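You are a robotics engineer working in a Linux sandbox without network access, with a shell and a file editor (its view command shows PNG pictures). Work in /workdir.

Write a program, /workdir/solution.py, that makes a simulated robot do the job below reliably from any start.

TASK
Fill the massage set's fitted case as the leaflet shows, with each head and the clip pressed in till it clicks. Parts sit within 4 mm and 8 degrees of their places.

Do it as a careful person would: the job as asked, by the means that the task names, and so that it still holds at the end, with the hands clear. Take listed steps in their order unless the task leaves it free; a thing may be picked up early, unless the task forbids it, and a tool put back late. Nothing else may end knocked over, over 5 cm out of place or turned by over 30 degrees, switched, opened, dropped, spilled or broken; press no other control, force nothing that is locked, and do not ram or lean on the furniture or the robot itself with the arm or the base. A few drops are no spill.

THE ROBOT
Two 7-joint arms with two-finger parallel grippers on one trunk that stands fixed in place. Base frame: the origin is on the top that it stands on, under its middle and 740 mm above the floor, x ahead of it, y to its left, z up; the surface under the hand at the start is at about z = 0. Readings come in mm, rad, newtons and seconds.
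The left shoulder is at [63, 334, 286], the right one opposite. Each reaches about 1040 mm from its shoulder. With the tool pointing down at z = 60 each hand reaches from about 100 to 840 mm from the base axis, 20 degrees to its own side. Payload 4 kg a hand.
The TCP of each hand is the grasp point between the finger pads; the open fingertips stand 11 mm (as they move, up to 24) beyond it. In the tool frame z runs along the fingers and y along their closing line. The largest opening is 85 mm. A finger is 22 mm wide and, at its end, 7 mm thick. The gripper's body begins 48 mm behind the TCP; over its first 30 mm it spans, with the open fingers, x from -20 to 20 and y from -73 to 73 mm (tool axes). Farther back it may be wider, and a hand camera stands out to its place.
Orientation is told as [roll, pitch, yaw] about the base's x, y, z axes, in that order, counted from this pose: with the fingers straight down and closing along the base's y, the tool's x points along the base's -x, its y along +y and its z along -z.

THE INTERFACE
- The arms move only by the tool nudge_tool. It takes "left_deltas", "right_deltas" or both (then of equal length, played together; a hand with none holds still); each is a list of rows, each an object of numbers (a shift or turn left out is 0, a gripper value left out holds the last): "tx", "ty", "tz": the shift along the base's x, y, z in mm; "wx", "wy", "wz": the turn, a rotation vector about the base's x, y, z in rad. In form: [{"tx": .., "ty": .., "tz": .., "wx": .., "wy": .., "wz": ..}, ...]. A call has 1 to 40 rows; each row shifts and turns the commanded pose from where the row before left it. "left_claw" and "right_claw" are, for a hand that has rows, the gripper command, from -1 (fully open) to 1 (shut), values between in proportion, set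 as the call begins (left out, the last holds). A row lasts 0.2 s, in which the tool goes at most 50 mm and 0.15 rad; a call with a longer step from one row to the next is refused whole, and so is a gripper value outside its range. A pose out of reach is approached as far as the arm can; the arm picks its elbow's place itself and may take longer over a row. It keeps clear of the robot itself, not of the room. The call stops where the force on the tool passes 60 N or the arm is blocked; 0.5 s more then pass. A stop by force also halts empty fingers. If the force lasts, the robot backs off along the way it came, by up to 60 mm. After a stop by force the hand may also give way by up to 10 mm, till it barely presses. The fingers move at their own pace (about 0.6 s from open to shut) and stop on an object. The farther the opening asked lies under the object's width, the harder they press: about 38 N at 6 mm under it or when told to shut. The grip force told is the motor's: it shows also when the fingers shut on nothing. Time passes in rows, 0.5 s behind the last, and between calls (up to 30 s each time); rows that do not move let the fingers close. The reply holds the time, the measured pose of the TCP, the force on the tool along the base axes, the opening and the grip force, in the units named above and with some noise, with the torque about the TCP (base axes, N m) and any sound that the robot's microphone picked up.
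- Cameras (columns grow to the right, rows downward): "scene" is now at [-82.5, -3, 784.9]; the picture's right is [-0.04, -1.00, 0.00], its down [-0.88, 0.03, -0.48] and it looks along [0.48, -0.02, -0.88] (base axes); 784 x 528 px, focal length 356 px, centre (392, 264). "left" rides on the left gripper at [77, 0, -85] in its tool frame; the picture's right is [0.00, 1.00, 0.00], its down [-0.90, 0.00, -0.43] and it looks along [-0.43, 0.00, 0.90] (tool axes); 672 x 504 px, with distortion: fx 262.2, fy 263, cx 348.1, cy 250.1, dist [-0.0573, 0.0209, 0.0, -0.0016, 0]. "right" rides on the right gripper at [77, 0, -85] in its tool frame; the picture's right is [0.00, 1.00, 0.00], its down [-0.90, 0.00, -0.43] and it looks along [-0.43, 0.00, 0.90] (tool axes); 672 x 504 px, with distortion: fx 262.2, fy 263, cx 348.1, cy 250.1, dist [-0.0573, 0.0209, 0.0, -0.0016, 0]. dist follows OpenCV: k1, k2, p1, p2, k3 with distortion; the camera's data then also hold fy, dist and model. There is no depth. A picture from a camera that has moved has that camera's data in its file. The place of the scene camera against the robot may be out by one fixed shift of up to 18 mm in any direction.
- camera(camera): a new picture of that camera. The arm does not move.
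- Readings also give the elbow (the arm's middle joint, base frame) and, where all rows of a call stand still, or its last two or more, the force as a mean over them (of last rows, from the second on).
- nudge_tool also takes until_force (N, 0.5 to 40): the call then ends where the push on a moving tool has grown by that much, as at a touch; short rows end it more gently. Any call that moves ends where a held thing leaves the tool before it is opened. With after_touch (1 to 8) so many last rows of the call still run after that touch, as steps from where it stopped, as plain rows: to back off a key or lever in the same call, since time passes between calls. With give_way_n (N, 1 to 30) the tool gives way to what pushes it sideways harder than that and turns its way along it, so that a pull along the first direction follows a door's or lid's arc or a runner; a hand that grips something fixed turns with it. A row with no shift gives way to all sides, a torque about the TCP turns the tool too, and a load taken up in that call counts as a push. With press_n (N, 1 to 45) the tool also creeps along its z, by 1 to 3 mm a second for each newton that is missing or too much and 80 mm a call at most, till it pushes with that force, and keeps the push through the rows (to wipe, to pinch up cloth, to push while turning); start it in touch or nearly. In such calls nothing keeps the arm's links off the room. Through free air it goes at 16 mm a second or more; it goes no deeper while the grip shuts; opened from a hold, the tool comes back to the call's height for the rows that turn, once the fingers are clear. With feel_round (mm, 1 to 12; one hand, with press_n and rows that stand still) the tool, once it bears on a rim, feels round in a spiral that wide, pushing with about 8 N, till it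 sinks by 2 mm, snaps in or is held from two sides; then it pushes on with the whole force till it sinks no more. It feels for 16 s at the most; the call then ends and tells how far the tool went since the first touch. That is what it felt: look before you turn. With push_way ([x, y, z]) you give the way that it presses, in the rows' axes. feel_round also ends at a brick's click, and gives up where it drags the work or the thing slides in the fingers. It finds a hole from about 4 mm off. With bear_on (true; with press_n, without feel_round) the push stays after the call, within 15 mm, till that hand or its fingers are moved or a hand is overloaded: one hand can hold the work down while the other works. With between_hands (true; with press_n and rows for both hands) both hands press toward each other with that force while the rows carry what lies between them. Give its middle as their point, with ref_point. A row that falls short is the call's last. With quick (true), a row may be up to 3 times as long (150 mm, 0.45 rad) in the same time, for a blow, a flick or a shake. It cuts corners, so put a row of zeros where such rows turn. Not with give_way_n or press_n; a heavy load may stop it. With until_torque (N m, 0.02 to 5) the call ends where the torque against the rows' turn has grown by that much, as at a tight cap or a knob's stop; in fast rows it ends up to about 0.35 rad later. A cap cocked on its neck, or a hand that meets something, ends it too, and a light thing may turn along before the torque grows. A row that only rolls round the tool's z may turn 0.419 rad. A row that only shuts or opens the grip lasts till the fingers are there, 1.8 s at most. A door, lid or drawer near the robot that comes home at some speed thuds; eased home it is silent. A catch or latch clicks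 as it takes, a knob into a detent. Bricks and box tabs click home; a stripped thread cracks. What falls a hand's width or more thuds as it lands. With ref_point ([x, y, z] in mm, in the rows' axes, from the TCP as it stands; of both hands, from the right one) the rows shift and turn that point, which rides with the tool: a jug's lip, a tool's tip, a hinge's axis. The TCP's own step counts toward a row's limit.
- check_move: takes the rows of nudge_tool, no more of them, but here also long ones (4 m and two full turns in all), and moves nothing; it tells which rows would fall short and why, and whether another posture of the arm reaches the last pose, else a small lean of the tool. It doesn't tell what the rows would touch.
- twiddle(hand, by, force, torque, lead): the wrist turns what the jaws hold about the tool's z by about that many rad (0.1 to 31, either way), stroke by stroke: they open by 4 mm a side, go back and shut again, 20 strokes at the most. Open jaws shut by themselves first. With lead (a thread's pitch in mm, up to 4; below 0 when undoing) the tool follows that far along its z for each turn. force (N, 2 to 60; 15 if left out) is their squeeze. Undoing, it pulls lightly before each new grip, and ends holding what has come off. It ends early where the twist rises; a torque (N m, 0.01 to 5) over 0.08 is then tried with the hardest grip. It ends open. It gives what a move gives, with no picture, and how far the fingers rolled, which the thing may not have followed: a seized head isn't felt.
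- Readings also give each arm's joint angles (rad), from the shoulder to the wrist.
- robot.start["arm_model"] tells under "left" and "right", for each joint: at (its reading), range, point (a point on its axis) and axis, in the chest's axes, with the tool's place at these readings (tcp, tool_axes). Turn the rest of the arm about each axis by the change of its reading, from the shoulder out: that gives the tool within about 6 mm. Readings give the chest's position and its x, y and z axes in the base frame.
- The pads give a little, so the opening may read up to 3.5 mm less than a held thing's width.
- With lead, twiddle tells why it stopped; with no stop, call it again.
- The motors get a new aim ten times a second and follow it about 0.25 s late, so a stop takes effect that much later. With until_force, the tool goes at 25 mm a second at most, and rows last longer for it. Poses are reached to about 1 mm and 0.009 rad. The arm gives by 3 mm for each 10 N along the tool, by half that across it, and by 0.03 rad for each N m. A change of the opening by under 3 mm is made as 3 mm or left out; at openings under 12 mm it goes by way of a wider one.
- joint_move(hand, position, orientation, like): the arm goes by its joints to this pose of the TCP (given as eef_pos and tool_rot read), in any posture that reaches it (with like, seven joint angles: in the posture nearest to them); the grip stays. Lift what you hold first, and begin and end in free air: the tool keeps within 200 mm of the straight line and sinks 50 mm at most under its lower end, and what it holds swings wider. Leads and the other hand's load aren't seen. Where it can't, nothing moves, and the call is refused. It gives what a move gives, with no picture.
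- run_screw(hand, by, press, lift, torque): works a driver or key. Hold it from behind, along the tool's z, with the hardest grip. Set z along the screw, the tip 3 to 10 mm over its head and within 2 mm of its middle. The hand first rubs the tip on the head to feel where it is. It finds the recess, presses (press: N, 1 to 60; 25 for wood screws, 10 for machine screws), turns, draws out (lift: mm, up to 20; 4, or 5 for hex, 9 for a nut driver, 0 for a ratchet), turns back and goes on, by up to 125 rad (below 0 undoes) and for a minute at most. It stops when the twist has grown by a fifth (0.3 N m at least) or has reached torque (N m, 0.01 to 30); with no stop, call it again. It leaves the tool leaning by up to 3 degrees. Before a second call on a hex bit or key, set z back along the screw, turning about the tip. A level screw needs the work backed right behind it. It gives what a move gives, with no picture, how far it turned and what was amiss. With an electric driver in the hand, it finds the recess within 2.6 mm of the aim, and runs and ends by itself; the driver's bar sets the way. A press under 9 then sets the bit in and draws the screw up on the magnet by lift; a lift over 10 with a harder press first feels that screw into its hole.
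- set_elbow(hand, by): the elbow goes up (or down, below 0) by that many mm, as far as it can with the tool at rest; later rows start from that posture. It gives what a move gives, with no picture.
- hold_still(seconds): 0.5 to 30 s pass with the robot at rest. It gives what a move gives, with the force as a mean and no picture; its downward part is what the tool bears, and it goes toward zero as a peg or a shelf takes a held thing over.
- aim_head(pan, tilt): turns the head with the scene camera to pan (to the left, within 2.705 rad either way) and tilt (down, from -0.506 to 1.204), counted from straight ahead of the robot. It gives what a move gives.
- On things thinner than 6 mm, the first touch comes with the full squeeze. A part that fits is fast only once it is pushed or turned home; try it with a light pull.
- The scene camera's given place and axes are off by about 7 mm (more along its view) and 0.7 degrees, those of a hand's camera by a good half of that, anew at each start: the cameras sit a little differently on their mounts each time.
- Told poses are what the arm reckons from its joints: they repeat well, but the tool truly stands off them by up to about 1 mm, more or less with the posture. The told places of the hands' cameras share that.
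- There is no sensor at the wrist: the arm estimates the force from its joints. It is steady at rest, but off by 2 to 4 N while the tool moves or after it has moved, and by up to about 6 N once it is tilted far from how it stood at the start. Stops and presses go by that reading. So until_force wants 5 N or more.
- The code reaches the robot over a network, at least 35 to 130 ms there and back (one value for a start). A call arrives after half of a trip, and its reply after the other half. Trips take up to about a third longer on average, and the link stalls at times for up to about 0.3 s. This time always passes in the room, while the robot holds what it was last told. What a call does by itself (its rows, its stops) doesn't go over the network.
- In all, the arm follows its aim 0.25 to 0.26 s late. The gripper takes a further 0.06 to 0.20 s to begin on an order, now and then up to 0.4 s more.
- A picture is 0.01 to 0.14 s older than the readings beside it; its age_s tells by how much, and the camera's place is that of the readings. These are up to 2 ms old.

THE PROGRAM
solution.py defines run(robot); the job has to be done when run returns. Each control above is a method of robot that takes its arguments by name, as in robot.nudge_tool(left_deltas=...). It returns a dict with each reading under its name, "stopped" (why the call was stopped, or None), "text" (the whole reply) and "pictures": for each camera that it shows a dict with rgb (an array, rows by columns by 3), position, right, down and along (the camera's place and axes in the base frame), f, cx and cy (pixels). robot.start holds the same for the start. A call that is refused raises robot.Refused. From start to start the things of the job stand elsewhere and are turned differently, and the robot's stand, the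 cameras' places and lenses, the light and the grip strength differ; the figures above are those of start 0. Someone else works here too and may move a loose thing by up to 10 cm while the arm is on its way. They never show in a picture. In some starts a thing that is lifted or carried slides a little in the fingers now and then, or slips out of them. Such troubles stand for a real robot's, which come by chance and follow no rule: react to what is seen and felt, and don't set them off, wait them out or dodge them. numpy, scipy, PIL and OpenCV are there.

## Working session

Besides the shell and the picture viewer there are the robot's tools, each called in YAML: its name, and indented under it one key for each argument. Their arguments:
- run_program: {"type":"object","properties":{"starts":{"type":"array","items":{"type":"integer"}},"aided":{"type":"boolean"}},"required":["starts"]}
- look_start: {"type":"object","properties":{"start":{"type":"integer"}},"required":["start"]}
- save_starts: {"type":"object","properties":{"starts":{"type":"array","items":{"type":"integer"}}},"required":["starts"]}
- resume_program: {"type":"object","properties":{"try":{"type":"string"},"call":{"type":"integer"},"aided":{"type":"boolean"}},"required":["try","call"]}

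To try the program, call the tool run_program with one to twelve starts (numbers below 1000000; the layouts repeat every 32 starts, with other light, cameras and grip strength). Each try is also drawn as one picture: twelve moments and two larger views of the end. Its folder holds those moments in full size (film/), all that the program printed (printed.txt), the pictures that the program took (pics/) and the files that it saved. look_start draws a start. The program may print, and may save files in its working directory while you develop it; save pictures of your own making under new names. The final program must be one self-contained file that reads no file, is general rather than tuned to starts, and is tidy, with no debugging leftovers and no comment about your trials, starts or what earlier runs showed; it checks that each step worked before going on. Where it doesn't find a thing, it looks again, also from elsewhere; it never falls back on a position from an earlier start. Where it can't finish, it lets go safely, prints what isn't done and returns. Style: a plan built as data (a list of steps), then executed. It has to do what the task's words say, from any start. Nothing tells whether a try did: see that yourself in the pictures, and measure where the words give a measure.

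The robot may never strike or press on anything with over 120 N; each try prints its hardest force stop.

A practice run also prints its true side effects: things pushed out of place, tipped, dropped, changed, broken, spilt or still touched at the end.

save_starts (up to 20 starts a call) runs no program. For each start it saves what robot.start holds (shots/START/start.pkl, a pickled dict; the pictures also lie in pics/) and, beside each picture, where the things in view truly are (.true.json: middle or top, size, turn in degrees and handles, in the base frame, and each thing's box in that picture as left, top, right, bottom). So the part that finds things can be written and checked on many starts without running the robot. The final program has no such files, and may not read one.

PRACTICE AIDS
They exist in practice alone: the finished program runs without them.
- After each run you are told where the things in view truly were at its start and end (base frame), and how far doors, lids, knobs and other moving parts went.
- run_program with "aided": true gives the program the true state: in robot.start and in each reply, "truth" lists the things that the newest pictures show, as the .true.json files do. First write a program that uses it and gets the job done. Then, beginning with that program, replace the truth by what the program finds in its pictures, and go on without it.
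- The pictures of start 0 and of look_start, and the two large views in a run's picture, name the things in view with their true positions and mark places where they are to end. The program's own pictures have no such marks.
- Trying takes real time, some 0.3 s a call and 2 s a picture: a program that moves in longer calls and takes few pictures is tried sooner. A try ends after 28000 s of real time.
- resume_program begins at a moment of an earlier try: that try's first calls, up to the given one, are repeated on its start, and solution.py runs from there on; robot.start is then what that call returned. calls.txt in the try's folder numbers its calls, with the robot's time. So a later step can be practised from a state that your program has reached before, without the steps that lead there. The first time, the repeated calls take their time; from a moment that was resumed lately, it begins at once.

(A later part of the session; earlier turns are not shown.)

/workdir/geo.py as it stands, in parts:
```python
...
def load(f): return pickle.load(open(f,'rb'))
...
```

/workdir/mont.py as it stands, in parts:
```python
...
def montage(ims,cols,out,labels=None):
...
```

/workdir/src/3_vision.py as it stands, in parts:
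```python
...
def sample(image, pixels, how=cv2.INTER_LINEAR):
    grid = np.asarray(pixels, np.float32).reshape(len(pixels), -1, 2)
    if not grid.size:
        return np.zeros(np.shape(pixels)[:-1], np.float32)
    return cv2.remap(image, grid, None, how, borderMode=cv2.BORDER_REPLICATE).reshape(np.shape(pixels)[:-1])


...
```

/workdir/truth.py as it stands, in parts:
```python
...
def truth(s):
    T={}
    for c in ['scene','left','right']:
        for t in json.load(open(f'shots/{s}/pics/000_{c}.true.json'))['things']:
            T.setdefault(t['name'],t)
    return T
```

```bash
cd /workdir && python - <<'E'
import re
s=open('src/3_vision.py').read()
s=s.replace('''    grid = np.asarray(pixels, np.float32).reshape(len(pixels), -1, 2)
    if not grid.size:
        return np.zeros(np.shape(pixels)[:-1], np.float32)
''','''    if not np.size(pixels):
        return np.zeros(np.shape(pixels)[:-1], np.float32)
    grid = np.asarray(pixels, np.float32).reshape(len(pixels), -1, 2)
''')
open('src/3_vision.py','w').write(s)
E
python t_models.py; cat base.py kin0.py base2.py mont.py truth.py; cat exp5.py
```

```text
ball [0.52 0.55 0.57] 0.1 0.97 134
bullet [-0.58  0.32  0.03] 0.3 0.93 117
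flat [0.31 0.69 0.23] 1.3 0.89 111
cushion [ 0.32  0.82 -0.46] 0.3 1.0 114
fork [-0.34  0.69 -0.17] 0.1 0.97 151
wedge [ 0.32 -0.1   0.32] 0.0 1.0 148
dome [ 0.09 -0.08 -0.3 ] 0.2 0.97 110
charger [-0.65 -0.04 -0.02] 0.3 1.0 97
gun [ 0.55 -0.3  -0.55] 0.1 0.91 248
battery [-0.52  0.87 -0.87] 0.5 0.92 138
clip [0.94 0.26 0.22] 0.5 0.89 251
bottle [ 1.4   0.33 -0.44] 3.5 0.93 114
charger [-1.32 -0.01  0.51] 0.2 0.53 70
fork [ 1.39  0.59 -0.06] 0.5 0.87 148
cushion [ 6.74  1.82 -0.28] 0.6 0.92 110
wedge [-1.61 -0.68 -0.05] 0.6 0.99 73
import numpy as np, cv2, pickle, time
from scipy.spatial.transform import Rotation as Rot
R0=np.diag([-1.,1,-1])
def rotv(v): return Rot.from_rotvec(v).as_matrix()
def rpy2R(rpy): return Rot.from_euler('xyz',rpy).as_matrix()@R0
def R2rpy(R): return Rot.from_matrix(R@R0.T).as_euler('xyz')
class X:
    def __init__(s,robot):
        s.r=robot; s.last=robot.start; s.n=0; s.log=[]
    def pose(s,h): return np.array(s.last[h+'_eef_pos'],float), rpy2R(s.last[h+'_tool_rot'])
    def rows(s,h,p,R,v=45,w=0.14):
        p0,Ra=s.pose(h); d=np.array(p)-p0; rv=Rot.from_matrix(R@Ra.T).as_rotvec()
        n=max(1,int(np.ceil(max(np.linalg.norm(d)/v,np.linalg.norm(rv)/w))))
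        return [dict(zip(['tx','ty','tz','wx','wy','wz'],map(float,np.r_[d,rv]/n)))]*n
    def go(s,h,p,R,claw=None,v=45,w=0.14,**k):
        rows=s.rows(h,p,R,v,w)
        if claw is not None: k[h+'_claw']=claw
        for i in range(0,len(rows),40):
            s.last=s.r.nudge_tool(**{h+'_deltas':rows[i:i+40]},**k)
            if s.last['stopped']: break
        q,Rq=s.pose(h)
        print('go',h,np.round(p,1),'err',np.round(q-p,1),np.round(Rot.from_matrix(Rq@R.T).as_rotvec(),3),'F',s.last[h+'_force'],'gap',s.last[h+'_finger_gap'],s.last['stopped'],'t',s.last['clock'])
        return s.last
    def pic(s,c,name=None):
        r=s.r.camera(camera=c); p=r['pictures'][c]
        p=dict(p); p['reading']={k:v for k,v in r.items() if k not in('pictures',)}
        pickle.dump(p,open(f'p{s.n:03d}_{name or c}.pkl','wb')); s.n+=1
        return p
class Kin:
    def __init__(s,m,chest):
        s.at=np.array(m['at']); s.lo,s.hi=np.array(m['range']).T
        s.pt=np.array(m['point'])+chest; ax=np.array(m['axis']); s.ax=ax/np.linalg.norm(ax,axis=1)[:,None]
        s.tcp=np.array(m['tcp'])+chest; u,_,v=np.linalg.svd(np.array(m['tool_axes']).T); s.R=u@v
        s.K=np.array([np.cross(np.eye(3),a) for a in s.ax]); s.K2=s.K@s.K
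    def fk(s,q):
        q=np.atleast_2d(q); n=len(q); R=np.tile(np.eye(3),(n,1,1)); t=np.zeros((n,3)); P=np.zeros((n,7,3)); A=np.zeros((n,7,3))
        for i in range(7):
            P[:,i]=R@s.pt[i]+t; A[:,i]=R@s.ax[i]; d=(q[:,i]-s.at[i])[:,None,None]
            R=R@(np.eye(3)+np.sin(d)*s.K[i]+(1-np.cos(d))*s.K2[i]); t=P[:,i]-R@s.pt[i]
        return R@s.tcp+t,R@s.R,P,A
    def ik(s,p,R,q,it=40):
        q=np.atleast_2d(np.array(q,float))
        for _ in range(it):
            tp,tR,P,A=s.fk(q)
            e=np.c_[(p-tp)/400,Rot.from_matrix(R@tR.transpose(0,2,1)).as_rotvec()]
            J=np.concatenate([np.cross(A,tp[:,None]-P)/400,A],2).transpose(0,2,1)
            dq=(J.transpose(0,2,1)@np.linalg.solve(J@J.transpose(0,2,1)+1e-4*np.eye(6),e[...,None]))[...,0]
            q=np.clip(q+dq*np.minimum(1,.4/np.abs(dq).max(1,keepdims=True).clip(1e-9)),s.lo+.03,s.hi-.03)
        return q,np.linalg.norm(e,axis=1)
class Y(X):
    def __init__(s,robot):
        X.__init__(s,robot); st=robot.start
        s.K={h:Kin(st['arm_model'][h],np.array(st['chest position'])) for h in('left','right')}
        np.set_printoptions(precision=2,suppress=True,linewidth=200)
    def jm(s,h,p,R):
        rng=np.random.default_rng(0); seeds=np.array([0,.4,0,1.7,0,1.1,0])+rng.uniform(-1,1,(60,7))*[1,.2,1,.3,.5,.3,3]
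        q,e=s.K[h].ik(np.array(p,float),R,seeds); P=s.K[h].fk(q)[2]
        c=e*1e4-P[:,3,2]/50+np.maximum(0,np.abs(q)-(s.K[h].hi-.4)).sum(1)*10+.3*np.abs(q-s.last[h+'_joint angles']).sum(1)
        q=q[np.argmin(c)]
        s.last=s.r.joint_move(hand=h,position=[float(v) for v in p],orientation=R2rpy(R).tolist(),like=q.tolist())
        print('jm',h,np.round(p),q,s.last['stopped'])
    def pic(s,c,name=None):
        p=dict(s.r.camera(camera=c)['pictures'][c]); p['reading']={k:v for k,v in s.last.items() if k!='pictures'}; p['cam']=c
        pickle.dump(p,open(f'p{s.n:03d}_{name or c}.pkl','wb')); s.n+=1
        return p
def Rz(d): return Rot.from_euler('z',d,degrees=True).as_matrix()
def Rx(d): return Rot.from_euler('x',d,degrees=True).as_matrix()
def Ry(d): return Rot.from_euler('y',d,degrees=True).as_matrix()
class Z(Y):
    def __init__(s,robot):
        Y.__init__(s,robot); s.aim={h:s.pose(h) for h in s.K}
    def jm(s,h,p,R):
        Y.jm(s,h,p,R); s.aim[h]=(np.array(p,float),R)
    def rows(s,h,p,R,v=45,w=0.14):
        p0,Ra=s.aim[h]; d=np.array(p)-p0; rv=Rot.from_matrix(R@Ra.T).as_rotvec()
        n=max(1,int(np.ceil(max(np.linalg.norm(d)/v,np.linalg.norm(rv)/w))))
        return [dict(zip(['tx','ty','tz','wx','wy','wz'],map(float,np.r_[d,rv]/n)))]*n
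    def go(s,h,p,R,**k):
        r=X.go(s,h,p,R,**k); s.aim[h]=s.pose(h) if r['stopped'] else (np.array(p,float),R)
        ex=[l for l in r['text'].split('\n') if not l.startswith(('left_','right_','clock','chest','head pan','left joints','right joints','stopped'))]
        if ex: print('   TEXT',ex)
        return r
    def tru(s,n):
        for t in s.last['truth']:
            if t['name']==n: return t
import sys,cv2,numpy as np
def montage(ims,cols,out,labels=None):
    h=max(i.shape[0] for i in ims); w=max(i.shape[1] for i in ims)
    rows=(len(ims)+cols-1)//cols
    M=np.zeros((rows*h,cols*w,3),np.uint8)
    for k,i in enumerate(ims):
        if i.ndim==2: i=np.dstack([i]*3)
        i=np.ascontiguousarray(i)
        if labels: cv2.putText(i,str(labels[k]),(4,16),0,0.55,(0,255,255),2)
        M[k//cols*h:k//cols*h+i.shape[0],k%cols*w:k%cols*w+i.shape[1]]=i
    cv2.imwrite(out,M)
import json,glob
def truth(s):
    T={}
    for c in ['scene','left','right']:
        for t in json.load(open(f'shots/{s}/pics/000_{c}.true.json'))['things']:
            T.setdefault(t['name'],t)
    return T
def run(robot):
    x=Z(robot); robot.aim_head(pan=0,tilt=1.1)
    def hand(name,off,hole,flip,s0,dy=0):
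        while True:
            x.pic('scene'); x.go('right',*x.aim['right']); t=x.tru(name); d=Rz(t['yaw']+off)@[1.,0,0]
            R=Rz(t['yaw']+off+180*flip)@R0
            g=np.array(t['centre'])+d*(t['size'][2]/2-10); g[2]=26
            x.jm('right',g+[0,0,80],R); x.go('right',g+[0,0,80],R,claw=0.); x.pic('right','pre')
            x.go('right',g,R,v=20); x.pic('right','down'); x.go('right',g,R); t2=x.tru(name); print(t,t2)
            if t2 and np.allclose(t2['centre'],t['centre'],atol=2): break
            x.go('right',g+[0,0,130],R); x.jm('right',[300,-400,250],R0)
        x.go('right',g,R,claw=1.); x.pic('right','grip'); x.go('right',g+[0,0,130],R); x.pic('right','lift')
        RA=Rx(45)@Rz(-90+180*flip)@R0; RB=Rx(-45)@Rz(90)@R0 if False else Rx(-45)@R0; H=np.array([300,0,180.])
        x.jm('right',H,RA)
        end=H+RA@[10 if flip else -10,0,26-t['centre'][2]]
        pb=end+RB@[0,0,-s0-23]
        x.jm('left',pb+RB@[0,0,-60],RB); x.go('left',pb+RB@[0,0,-60],RB,claw=-0.1); x.pic('left','hoB'); x.pic('right','hoA')
        print(robot.check_move(left_deltas=x.rows('left',pb,RB,5))['text'])
        x.go('left',pb,RB,v=15); x.pic('right','hoA'); x.go('left',pb,RB,claw=1.); print(x.last['left_grasp_force'],x.last['right_force'])
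        x.go('right',H,RA,claw=-.3); x.go('right',H+RA@[0,0,-50],RA); x.pic('left','inB'); x.pic('right','inA')
        x.jm('right',[300,-300,250],R0)
        RI=Rz(90)@R0; c=np.array([370+85,70+150-50*hole+dy,30+s0+23.])
        x.jm('left',c+[0,0,60],RI); x.go('left',c+[0,0,6],RI,v=15); x.pic('left','ins')
        for k in range(16):
            x.go('left',c-[0,0,2*k],RI,v=2)
            if x.last['left_force'][2]>35 or 'click' in x.last['text']: break
        x.pic('left','done')
        p,_=x.pose('left'); x.go('left',p,RI,claw=-.1); x.go('left',p+[0,0,80],RI); x.pic('left','after');x.go('left',*x.aim['left']); print(x.tru(name))
    hand('cushion head',0,4,0,31)
    hand('fork head',90,3,1,32)
```

View /workdir/tmp/a.png

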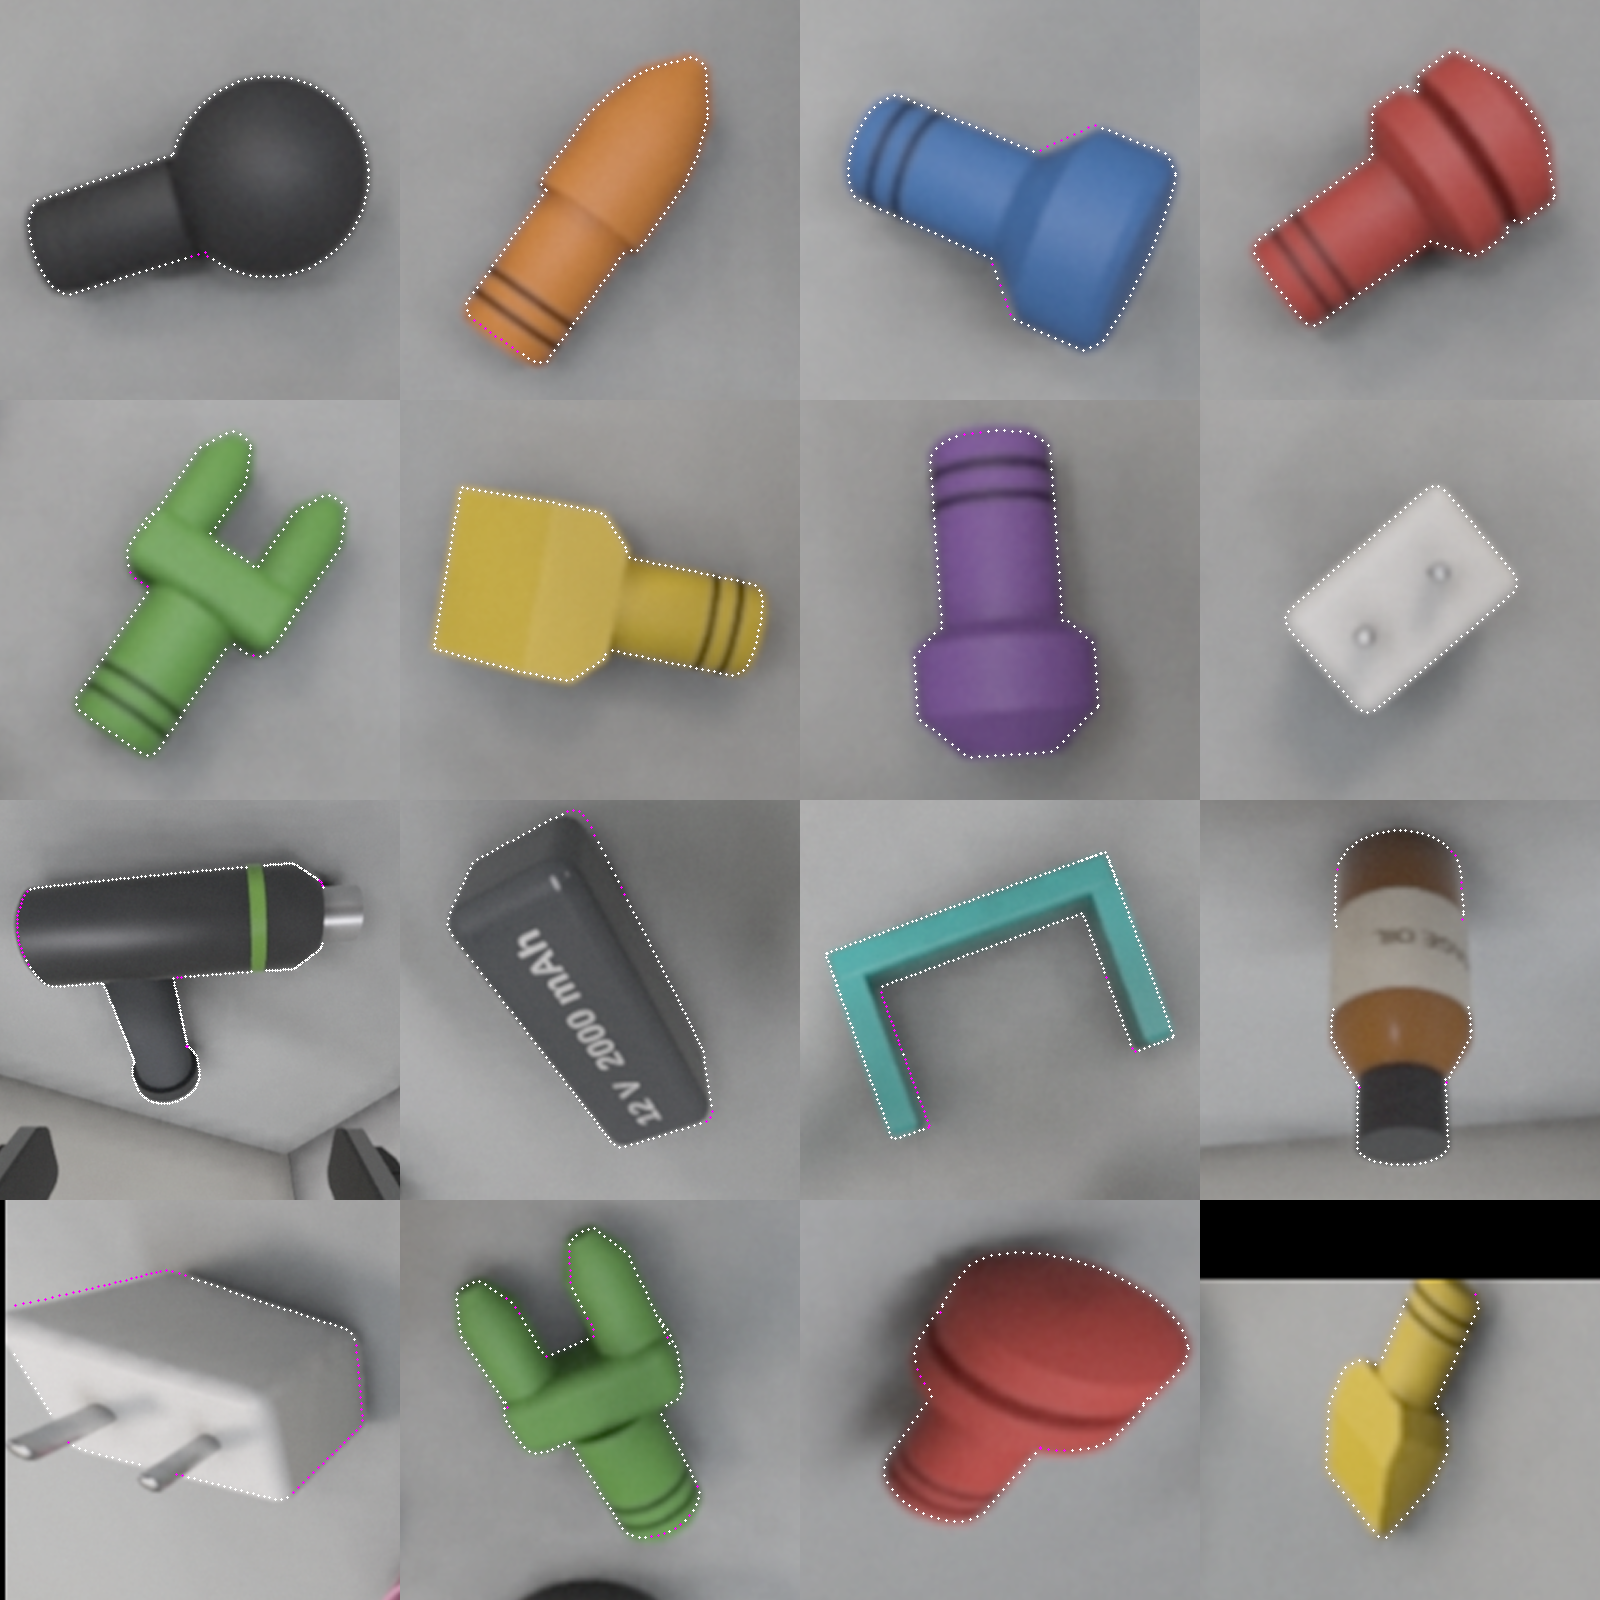

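```bash
cd /workdir && python - <<'E'
import cv2
from mont import montage
ims=[cv2.imread(f'shots/{s}/pics/000_scene.png') for s in [0,1,7,10,14,5]]
montage(ims,2,'tmp/a.png',[0,1,7,10,14,5])
E
ls runs/007_start1 runs/005_start1 | head -80; cat shots/1/pics/000_scene.true.json | head -c 1800
```

```text
runs/005_start1:
calls.txt
film
film.png
p000_scene.pkl
p001_scene.pkl
p002_scene.pkl
p003_scene.pkl
p004_scene.pkl
p005_ball.pkl
p006_bullet.pkl
p007_flat.pkl
p008_cushion.pkl
p009_fork.pkl
p010_wedge.pkl
p011_dome.pkl
p012_charger.pkl
p013_oil.pkl
p014_gun.pkl
p015_pack.pkl
p016_clip.pkl
pics
printed.txt
solution.py

runs/007_start1:
calls.txt
film
film.png
p000_case.pkl
p001_case.pkl
p002_case.pkl
p003_case.pkl
p004_case.pkl
p005_case.pkl
p006_case.pkl
p007_case.pkl
p008_case.pkl
p009_case.pkl
p010_case.pkl
p011_case.pkl
p012_pre.pkl
p013_grip.pkl
p014_lift.pkl
p015_hoB.pkl
p016_hoA.pkl
p017_hoA.pkl
p018_inB.pkl
p019_inA.pkl
p020_scene.pkl
p021_ins.pkl
p022_done.pkl
p023_after.pkl
p024_pre.pkl
p025_grip.pkl
p026_lift.pkl
p027_hoB.pkl
p028_hoA.pkl
p029_hoA.pkl
p030_inB.pkl
p031_inA.pkl
p032_scene.pkl
p033_ins.pkl
p034_done.pkl
p035_after.pkl
pics
printed.txt
solution.py
{"time_s": 0.0, "things": [{"name": "fitted case", "centre": [370.0, 70.0, 15.0], "size": [380.0, 230.0, 30.0], "yaw": -90.0, "tilt": 0, "foot_top_z": [0.0, 30.0], "box": [267, 216, 431, 308]}, {"name": "display massage gun", "centre": [566.0, 426.0, 24.0], "size": [155.0, 144.0, 48.0], "yaw": 125.0, "tilt": 0, "foot_top_z": [0.0, 48.0], "box": [197, 174, 257, 232]}, {"name": "battery pack", "centre": [347.0, 408.0, 18.0], "size": [35.0, 92.0, 35.0], "yaw": 177.0, "tilt": 0, "foot_top_z": [0.0, 35.0], "box": [189, 265, 233, 282]}, {"name": "charger", "centre": [195.0, -405.0, 32.0], "size": [45.0, 29.0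, 64.0], "yaw": -170.0, "tilt": 0, "foot_top_z": [0.0, 64.0], "box": [544, 301, 570, 327]}, {"name": "oil bottle", "centre": [587.0, -310.0, 38.0], "size": [32.0, 32.0, 75.0], "yaw": -146.0, "tilt": 0, "foot_top_z": [0.0, 75.0], "box": [477, 170, 493, 195]}, {"name": "ball head", "centre": [427.0, -271.0, 16.0], "size": [38.0, 38.0, 66.0], "yaw": -74.0, "tilt": 78, "foot_top_z": [-9.0, 41.0], "box": [468, 228, 493, 243]}, {"name": "flat head", "centre": [286.0, -222.0, 15.0], "size": [36.0, 36.0, 52.0], "yaw": -42.0, "tilt": 78, "foot_top_z": [-15.0, 45.0], "box": [458, 273, 482, 292]}, {"name": "bullet head", "centre": [463.0, -180.0, 12.0], "size": [24.0, 24.0, 68.0], "yaw": -36.0, "tilt": 90, "foot_top_z": [0.0, 24.0], "box": [436, 215, 453, 236]}, {"name": "fork head", "centre": [323.0, -397.0, 10.0], "size": [36.0, 20.0, 66.0], "yaw": -124.0, "tilt": 94, "foot_top_z": [-3.0, 22.0], "box": [526, 256, 545, 282]}, {"name": "cushion head", "centre": [500.0, -352.0, 18.0], "size": [35.0, 35.0, 58.0], "yaw": -54.0, "tilt": 90, "foot_top_z": [0.0, 35.0], "box": [494, 202, 515, 221]}, {"name": "wedge head", "centre": [98.0, -146.0, 11.0], "size": [34.0, 22.0, 66.0], "yaw": 48
```

View /workdir/tmp/a.png

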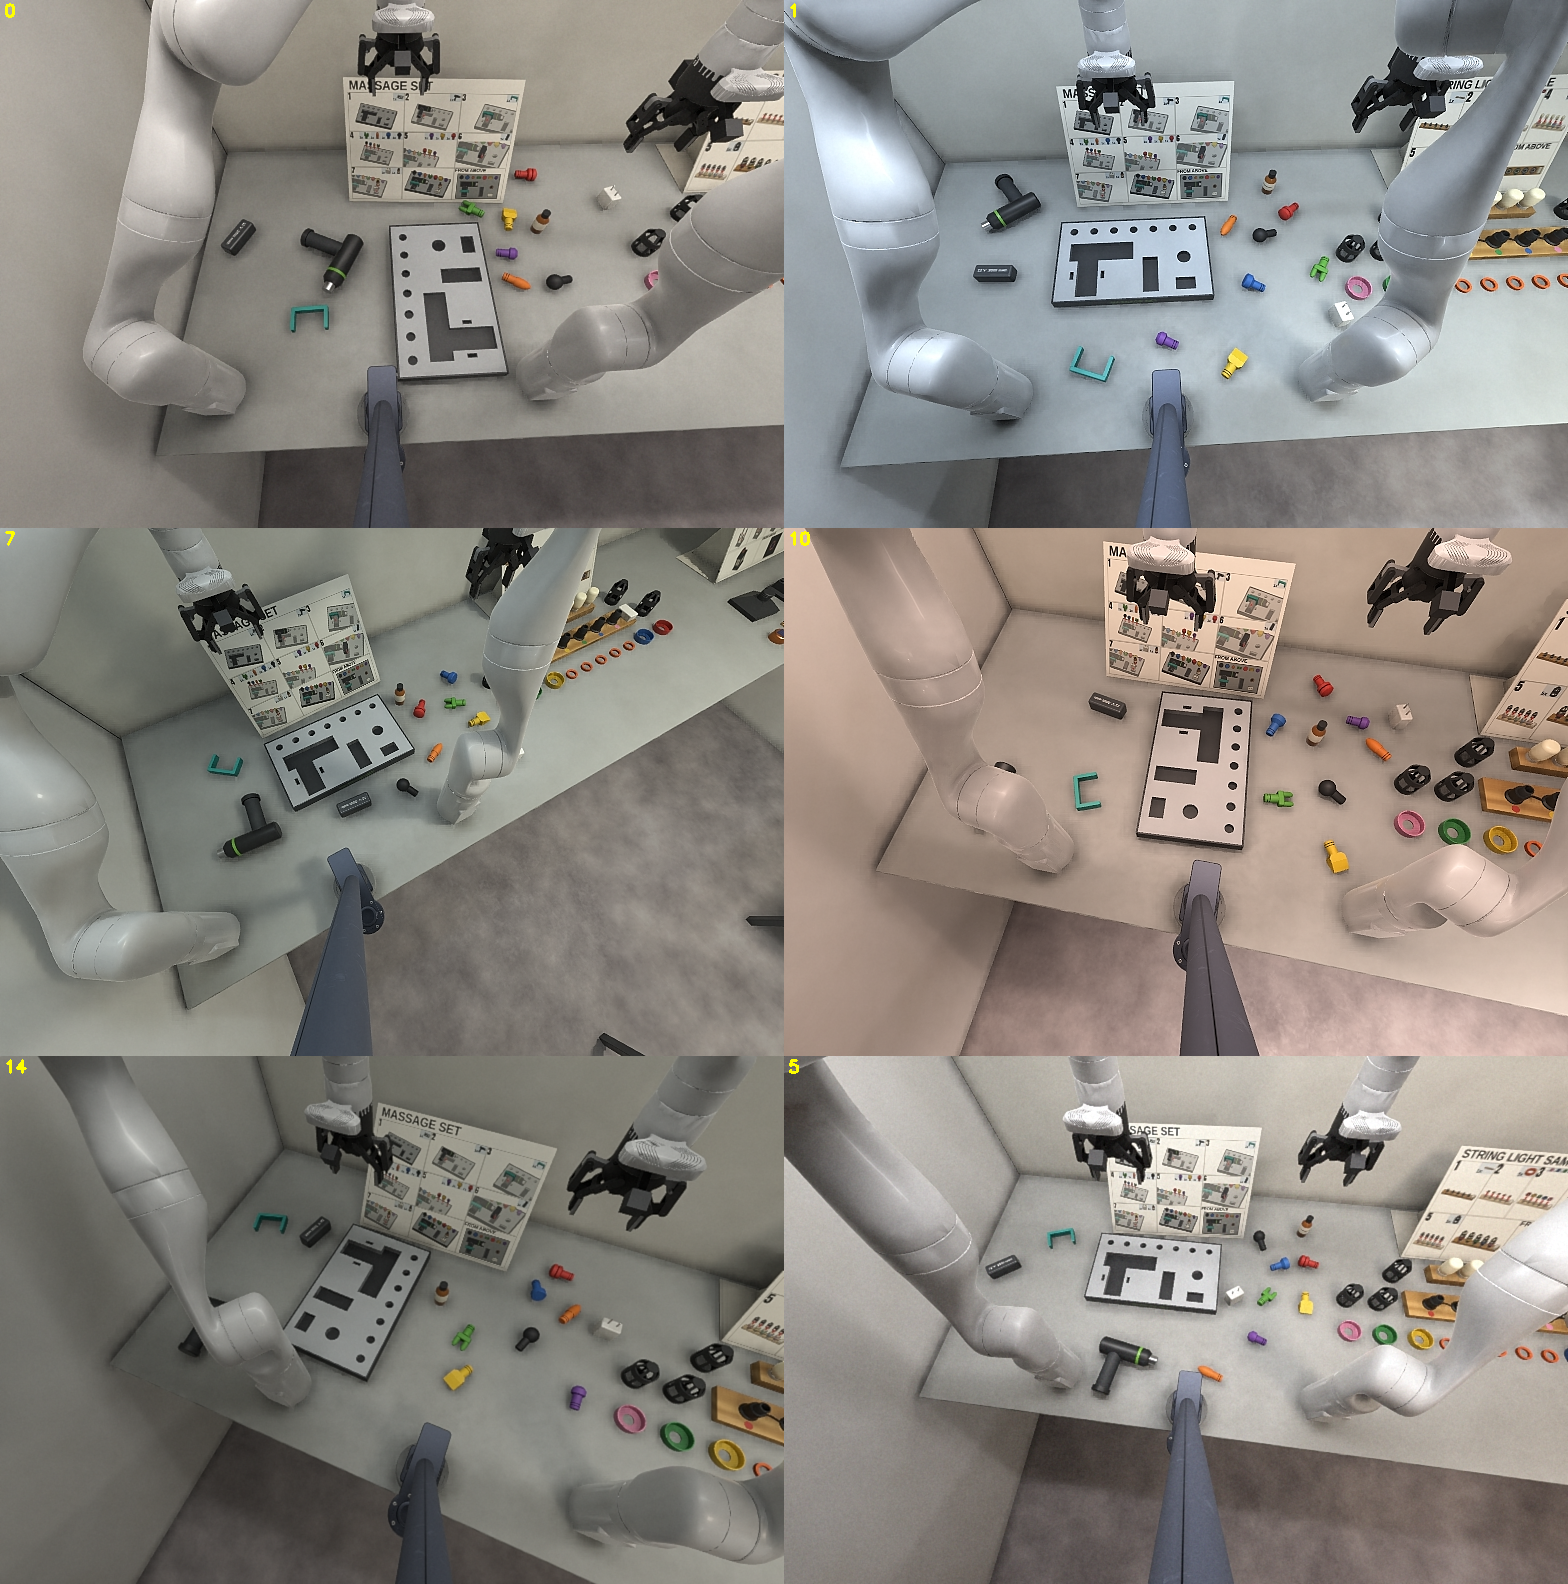

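```bash
cd /workdir && python - <<'E'
import pickle,numpy as np
np.set_printoptions(precision=1,suppress=True,linewidth=200)
st=pickle.load(open('shots/1/start.pkl','rb'))
print([k for k in st])
m=st['arm_model']['left']
for k,v in m.items(): print(k,np.round(np.array(v),2).tolist())
p=st['pictures']['scene']; print({k:v for k,v in p.items() if k!='rgb'})
p=st['pictures']['left']; print({k:v for k,v in p.items() if k!='rgb'})
from truth import truth
for s in range(22):
    T=truth(s); st=pickle.load(open(f'shots/{s}/start.pkl','rb'))
    print(s,np.array(st['left_eef_pos']),np.array(st['right_eef_pos']),st['head pan, tilt'],np.array(st['left_elbow']),[ (T[k]['centre'][:2],T[k]['yaw']) for k in ('leaflet',) if k in T], [k for k in T if not any(w in k for w in 'head case gun pack charger bottle clip leaflet'.split())])
E
grep -i -m5 "sound\|click\|heard" runs/008_start1/printed.txt; tail -5 runs/008_start1/printed.txt | cut -c1-400
```

```text
['stopped', 'text', 'clock', 'left_eef_pos', 'left_tool_rot', 'left_force', 'left_moment', 'left_finger_gap', 'left_grasp_force', 'left_joint angles', 'left_elbow', 'right_eef_pos', 'right_tool_rot', 'right_force', 'right_moment', 'right_finger_gap', 'right_grasp_force', 'right_joint angles', 'right_elbow', 'chest position', 'chest axes', 'head pan, tilt', 'pictures', 'arm_model']
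at [0.27, 0.63, -0.47, 1.07, 0.27, 1.5, 2.47]
range [[-3.05, 3.05], [-2.2, 2.2], [-3.05, 3.05], [0.03, 2.53], [-3.05, 3.05], [-2.04, 2.04], [-3.05, 3.05]]
point [[60.0, 330.0, -128.3], [61.4, 335.2, 0.0], [182.3, 309.0, 170.3], [297.8, 271.7, 342.3], [456.4, 137.0, 329.0], [538.8, 70.9, 321.4], [538.7, 70.9, 154.0]]
axis [[0.0, 0.0, -1.0], [0.26, 0.96, 0.0], [0.57, -0.15, 0.81], [0.59, 0.76, -0.27], [0.78, -0.62, -0.07], [0.62, 0.78, 0.0], [0.0, 0.0, -1.0]]
go left [455.  70.  63.] err [ 2.3 -0.4 19.3] [ 0.   -0.01  0.01] F [-5.8, 6.7, 37.6] gap 18.1 None t 161.7
go left [457.3  69.6  82.3] err [-0.7  0.1 -0.1] [ 0. -0. -0.] F [-0.4, -0.9, 1.0] gap 46.7 None t 163.2
go left [457.3  69.6 162.3] err [-0.3  0.2  0.7] [-0. -0. -0.] F [0.6, -1.5, -0.5] gap 46.7 None t 164.2
go left [457.3  69.6 162.3] err [-0.1  0.5 -0.2] [ 0.  0. -0.] F [0.7, -1.4, 0.0] gap 46.7 None t 165.2
{'name': 'fork head', 'centre': [420.0, 71.0, 38.0], 'size': [36.0, 20.0, 66.0], 'yaw': -102.0, 'tilt': 94, 'foot_top_z': [25.0, 50.0]}Traceback (most recent call last):
    return bound(*args, **kwds)
numpy._core._exceptions._UFuncOutputCastingError: Cannot cast ufunc 'multiply' output from dtype('float64') to dtype('bool') with casting rule 'same_kind'

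During handling of the above exception, another exception occurred:

Traceback (most recent call last):
  File "<stdin>", line 6, in <module>
numpy._core._exceptions._UFuncOutputCastingError: Cannot cast ufunc 'multiply' output from dtype('float64') to dtype('bool') with casting rule 'same_kind'
```

```bash
cd /workdir && python - <<'E'
import pickle,numpy as np
np.set_printoptions(precision=1,suppress=True,linewidth=200)
st=pickle.load(open('shots/1/start.pkl','rb'))
m=st['arm_model']['left']
for k,v in m.items():
    if k not in('at','range','point','axis'): print(k,v)
p=st['pictures']['scene']; print({k:v for k,v in p.items() if k!='rgb'})
p=st['pictures']['left']; print({k:v for k,v in p.items() if k!='rgb'})
from truth import truth
for s in range(22):
    T=truth(s); st=pickle.load(open(f'shots/{s}/start.pkl','rb'))
    print(s,np.array(st['left_eef_pos']).round(),np.array(st['right_eef_pos']).round(),st['head pan, tilt'],np.array(st['left_elbow']).round(),[ (T[k]['centre'][:2],T[k]['yaw']) for k in ('leaflet',) if k in T])
print(st['text'])
E
sed -n 1,40p runs/008_start1/printed.txt | cut -c1-200 | grep -v "^jm" | tail -22
```

```text
slides [False, False, False, False, False, False, False]
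tcp [538.7, 71.0, 11.9]
tool_axes [[-1.0, 0.0005, -0.0001], [0.0005, 1.0, 0.0008], [0.0001, 0.0008, -1.0]]
{'position': array([-83.5,  -4. , 784. ]), 'right': array([-0.1, -1. ,  0. ]), 'down': array([-0.9,  0. , -0.5]), 'along': array([ 0.5, -0. , -0.9]), 'f': 356.3, 'cx': 392.0, 'cy': 264.0, 'age_s': 0.026}
{'position': array([461.9,  71.2, 382.3]), 'right': array([0., 1., 0.]), 'down': array([ 0.9, -0. ,  0.4]), 'along': array([ 0.4,  0. , -0.9]), 'f': 262.2, 'cx': 348.1, 'cy': 250.1, 'fy': 263.0, 'dist': array([-0.1,  0. ,  0. , -0. ,  0. ]), 'model': 'radial', 'age_s': 0.032}
0 [541. -50. 343.] [ 385. -495.  335.] [-0.038, 1.07] [319. 158. 569.] [([629.0, -140.0], -93.0)]
1 [539.  71. 298.] [ 460. -433.  330.] [-0.052, 1.082] [298. 272. 628.] [([649.0, 18.0], -90.0)]
2 [496. 222. 306.] [ 425. -176.  347.] [0.15, 1.152] [268. 438. 635.] [([581.0, 78.0], -92.0)]
3 [391. 241. 300.] [375. -34. 270.] [0.318, 1.103] [108. 339. 704.] [([640.0, 173.0], -92.0)]
4 [469. 275. 310.] [ 423. -180.  309.] [0.311, 1.007] [211. 452. 659.] [([633.0, 222.0], -88.0)]
5 [415. 199. 327.] [ 486. -243.  306.] [0.126, 1.162] [141. 341. 699.] [([631.0, 94.0], -86.0)]
6 [399. 229. 333.] [ 441. -129.  274.] [0.405, 1.089] [125. 375. 699.] [([586.0, 220.0], -90.0)]
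7 [543. -20. 310.] [ 404. -590.  323.] [-0.51, 1.192] [303. 182. 596.] [([631.0, -146.0], -87.0)]
8 [488. 319. 330.] [363. -99. 346.] [0.368, 1.176] [225. 493. 637.] [([574.0, 304.0], -85.0)]
9 [480. 255. 265.] [ 437. -142.  288.] [0.271, 1.129] [202. 357. 681.] [([649.0, 144.0], -90.0)]
10 [438. 139. 310.] [ 484. -249.  328.] [0.192, 1.154] [188. 317. 687.] [([642.0, 133.0], -90.0)]
11 [443. 123. 259.] [ 485. -246.  325.] [0.244, 1.201] [235. 336. 669.] [([628.0, 218.0], -90.0)]
12 [454.  74. 351.] [ 431. -332.  254.] [0.265, 1.154] [217. 280. 673.] [([640.0, 110.0], -89.0)]
13 [540.  59. 355.] [ 402. -366.  296.] [-0.099, 1.14] [287. 242. 629.] [([639.0, 97.0], -88.0)]
14 [440. 319. 280.] [ 442. -128.  343.] [0.379, 1.094] [207. 527. 628.] [([636.0, 170.0], -90.0)]
15 [414. 199. 298.] [ 479. -256.  249.] [0.309, 1.047] [154. 355. 695.] [([643.0, 134.0], -90.0)]
16 [429. 166. 349.] [ 424. -180.  337.] [0.171, 1.091] [168. 337. 693.] [([633.0, 38.0], -92.0)]
17 [441. 131. 301.] [ 459. -292.  311.] [0.162, 1.201] [213. 337. 678.] [([615.0, 48.0], -94.0)]
18 [504. 204. 283.] [ 411. -206.  348.] [0.204, 1.134] [258. 392. 652.] [([587.0, 106.0], -88.0)]
19 [487. 346. 270.] [ 445. -117.  294.] [0.271, 1.079] [217. 203. 655.] [([647.0, 133.0], -90.0)]
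20 [376. -21. 276.] [ 374. -395.  329.] [0.075, 0.944] [188. 217. 671.] [([620.0, -35.0], -88.0)]
21 [432. 159. 273.] [ 433. -156.  353.] [0.079, 1.047] [192. 335. 685.] [([623.0, 78.0], -92.0)]
clock: 0.0
left_eef_pos: [431.6, 158.6, 273.1]
left_tool_rot: [0.0, 0.0, -0.002]
left_force: [0.0, 0.0, 0.0]
left_moment: [0.0, 0.0, 0.0]
left_finger_gap: 85.1
left_grasp_force: 0.1
left_joint angles: [0.012, 0.326, -0.562, 1.634, 0.182, 1.234, 2.532]
left_elbow: [192.1, 334.9, 685.0]
right_eef_pos: [432.6, -156.2, 352.8]
right_tool_rot: [0.0, 0.0, 0.0]
right_force: [0.0, 0.0, 0.0]
right_moment: [0.0, 0.0, 0.0]
right_finger_gap: 85.1
right_grasp_force: 0.2
right_joint angles: [-0.117, 0.323, -0.778, 1.419, 0.225, 1.489, 2.487]
right_elbow: [188.0, -352.1, 686.1]
chest position: [-0.1, 0.1, 285.8]
chest axes: [[1.0, -0.0002, 0.0], [0.0002, 1.0, 0.0], [0.0, 0.0, 1.0]]
head pan, tilt: [0.079, 1.047]
go right [300.   0. 180.] err [-0.2 -0.3 -0.1] [-0.  0. -0.] F [0.5, 0.6, -0.2] gap 55.1 None t 50.0
go right [300.  -35.4 215.4] err [ 0.2 -0.3 -0.3] [ 0. -0. -0.] F [1.4, 3.0, -2.0] gap 55.1 None t 51.1
go left [455.  20.  90.] err [ 0.1 -0.2 -0.1] [ 0. -0.  0.] F [0.0, -0.2, 2.0] gap 34.8 None t 71.7
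go left [455.  20.  84.] err [ 0.1 -0.1  0. ] [ 0. -0.  0.] F [-1.1, -0.8, 3.3] gap 34.8 None t 73.1
go left [455.  20.  82.] err [ 0.1 -0.3 -0.4] [ 0. -0.  0.] F [-0.4, -1.3, 2.4] gap 34.8 None t 74.0
go left [455.  20.  80.] err [ 0.4 -0.5  1.5] [ 0.   -0.01  0.  ] F [-1.2, -0.6, 5.5] gap 34.8 None t 74.8
go left [455.  20.  78.] err [ 0.4 -0.6  3.5] [ 0.   -0.01  0.  ] F [-2.1, 0.2, 8.4] gap 34.8 None t 75.7
go left [455.  20.  76.] err [ 0.5 -0.6  5.5] [ 0.   -0.01  0.  ] F [-3.0, -0.3, 11.5] gap 34.8 None t 76.5
go left [455.  20.  74.] err [ 0.4 -0.8  7.4] [ 0.   -0.01  0.  ] F [-3.0, 1.7, 14.8] gap 34.8 None t 77.3
go left [455.  20.  72.] err [ 0.6 -0.8  9.4] [ 0.   -0.01  0.  ] F [-5.0, 1.4, 18.8] gap 34.8 None t 78.2
go left [455.  20.  70.] err [ 0.6 -0.6 11.3] [ 0. -0.  0.] F [-4.6, 2.0, 22.2] gap 34.8 None t 79.0
go left [455.  20.  68.] err [ 0.7 -0.7 13.3] [ 0. -0.  0.] F [-5.7, 2.6, 25.6] gap 34.8 None t 79.9
go left [455.  20.  66.] err [ 0.9 -1.  15.3] [ 0. -0.  0.] F [-6.6, 3.3, 29.2] gap 34.8 None t 80.7
go left [455.  20.  64.] err [ 1.6 -1.5 17.3] [-0. -0.  0.] F [-7.3, 4.0, 32.7] gap 34.8 None t 81.6
go left [455.  20.  62.] err [ 1.7 -1.7 19.1] [-0.01 -0.01  0.  ] F [-7.1, 3.7, 35.4] gap 34.8 None t 82.4
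go left [456.7  18.3  81.1] err [ 0.1  0.2 -0.5] [0. 0. 0.] F [0.8, 0.3, 0.5] gap 46.4 None t 83.4
go left [456.7  18.3 161.1] err [0.1 0.2 0.1] [0. 0. 0.] F [-0.4, 0.4, -1.1] gap 46.4 None t 84.4
go left [456.7  18.3 161.1] err [ 0.2  0.2 -0.2] [0. 0. 0.] F [-0.8, 0.8, -0.9] gap 46.4 None t 85.5
{'name': 'cushion head', 'centre': [455.0, 29.0, 50.0], 'size': [35.0, 35.0, 58.0], 'yaw': 6.0, 'tilt': 26, 'foot_top_z': [14.0, 86.0]}
go right [ 300. -300.  250.] err [ 0.   0.  -0.4] [-0.  0. -0.] F [2.3, 1.8, -0.7] gap 55.1 None t 86.5
go right [ 342.1 -409.9  106. ] err [0.1 0.1 0. ] [ 0. -0.  0.] F [2.8, 0.3, 1.3] gap 43.2 None t 97.3
go right [ 342.1 -409.9   26. ] err [-0.7  0.1 -0.3] [0.   0.   0.01] F [2.7, 0.9, -1.4] gap 43.2 None t 98.9
```

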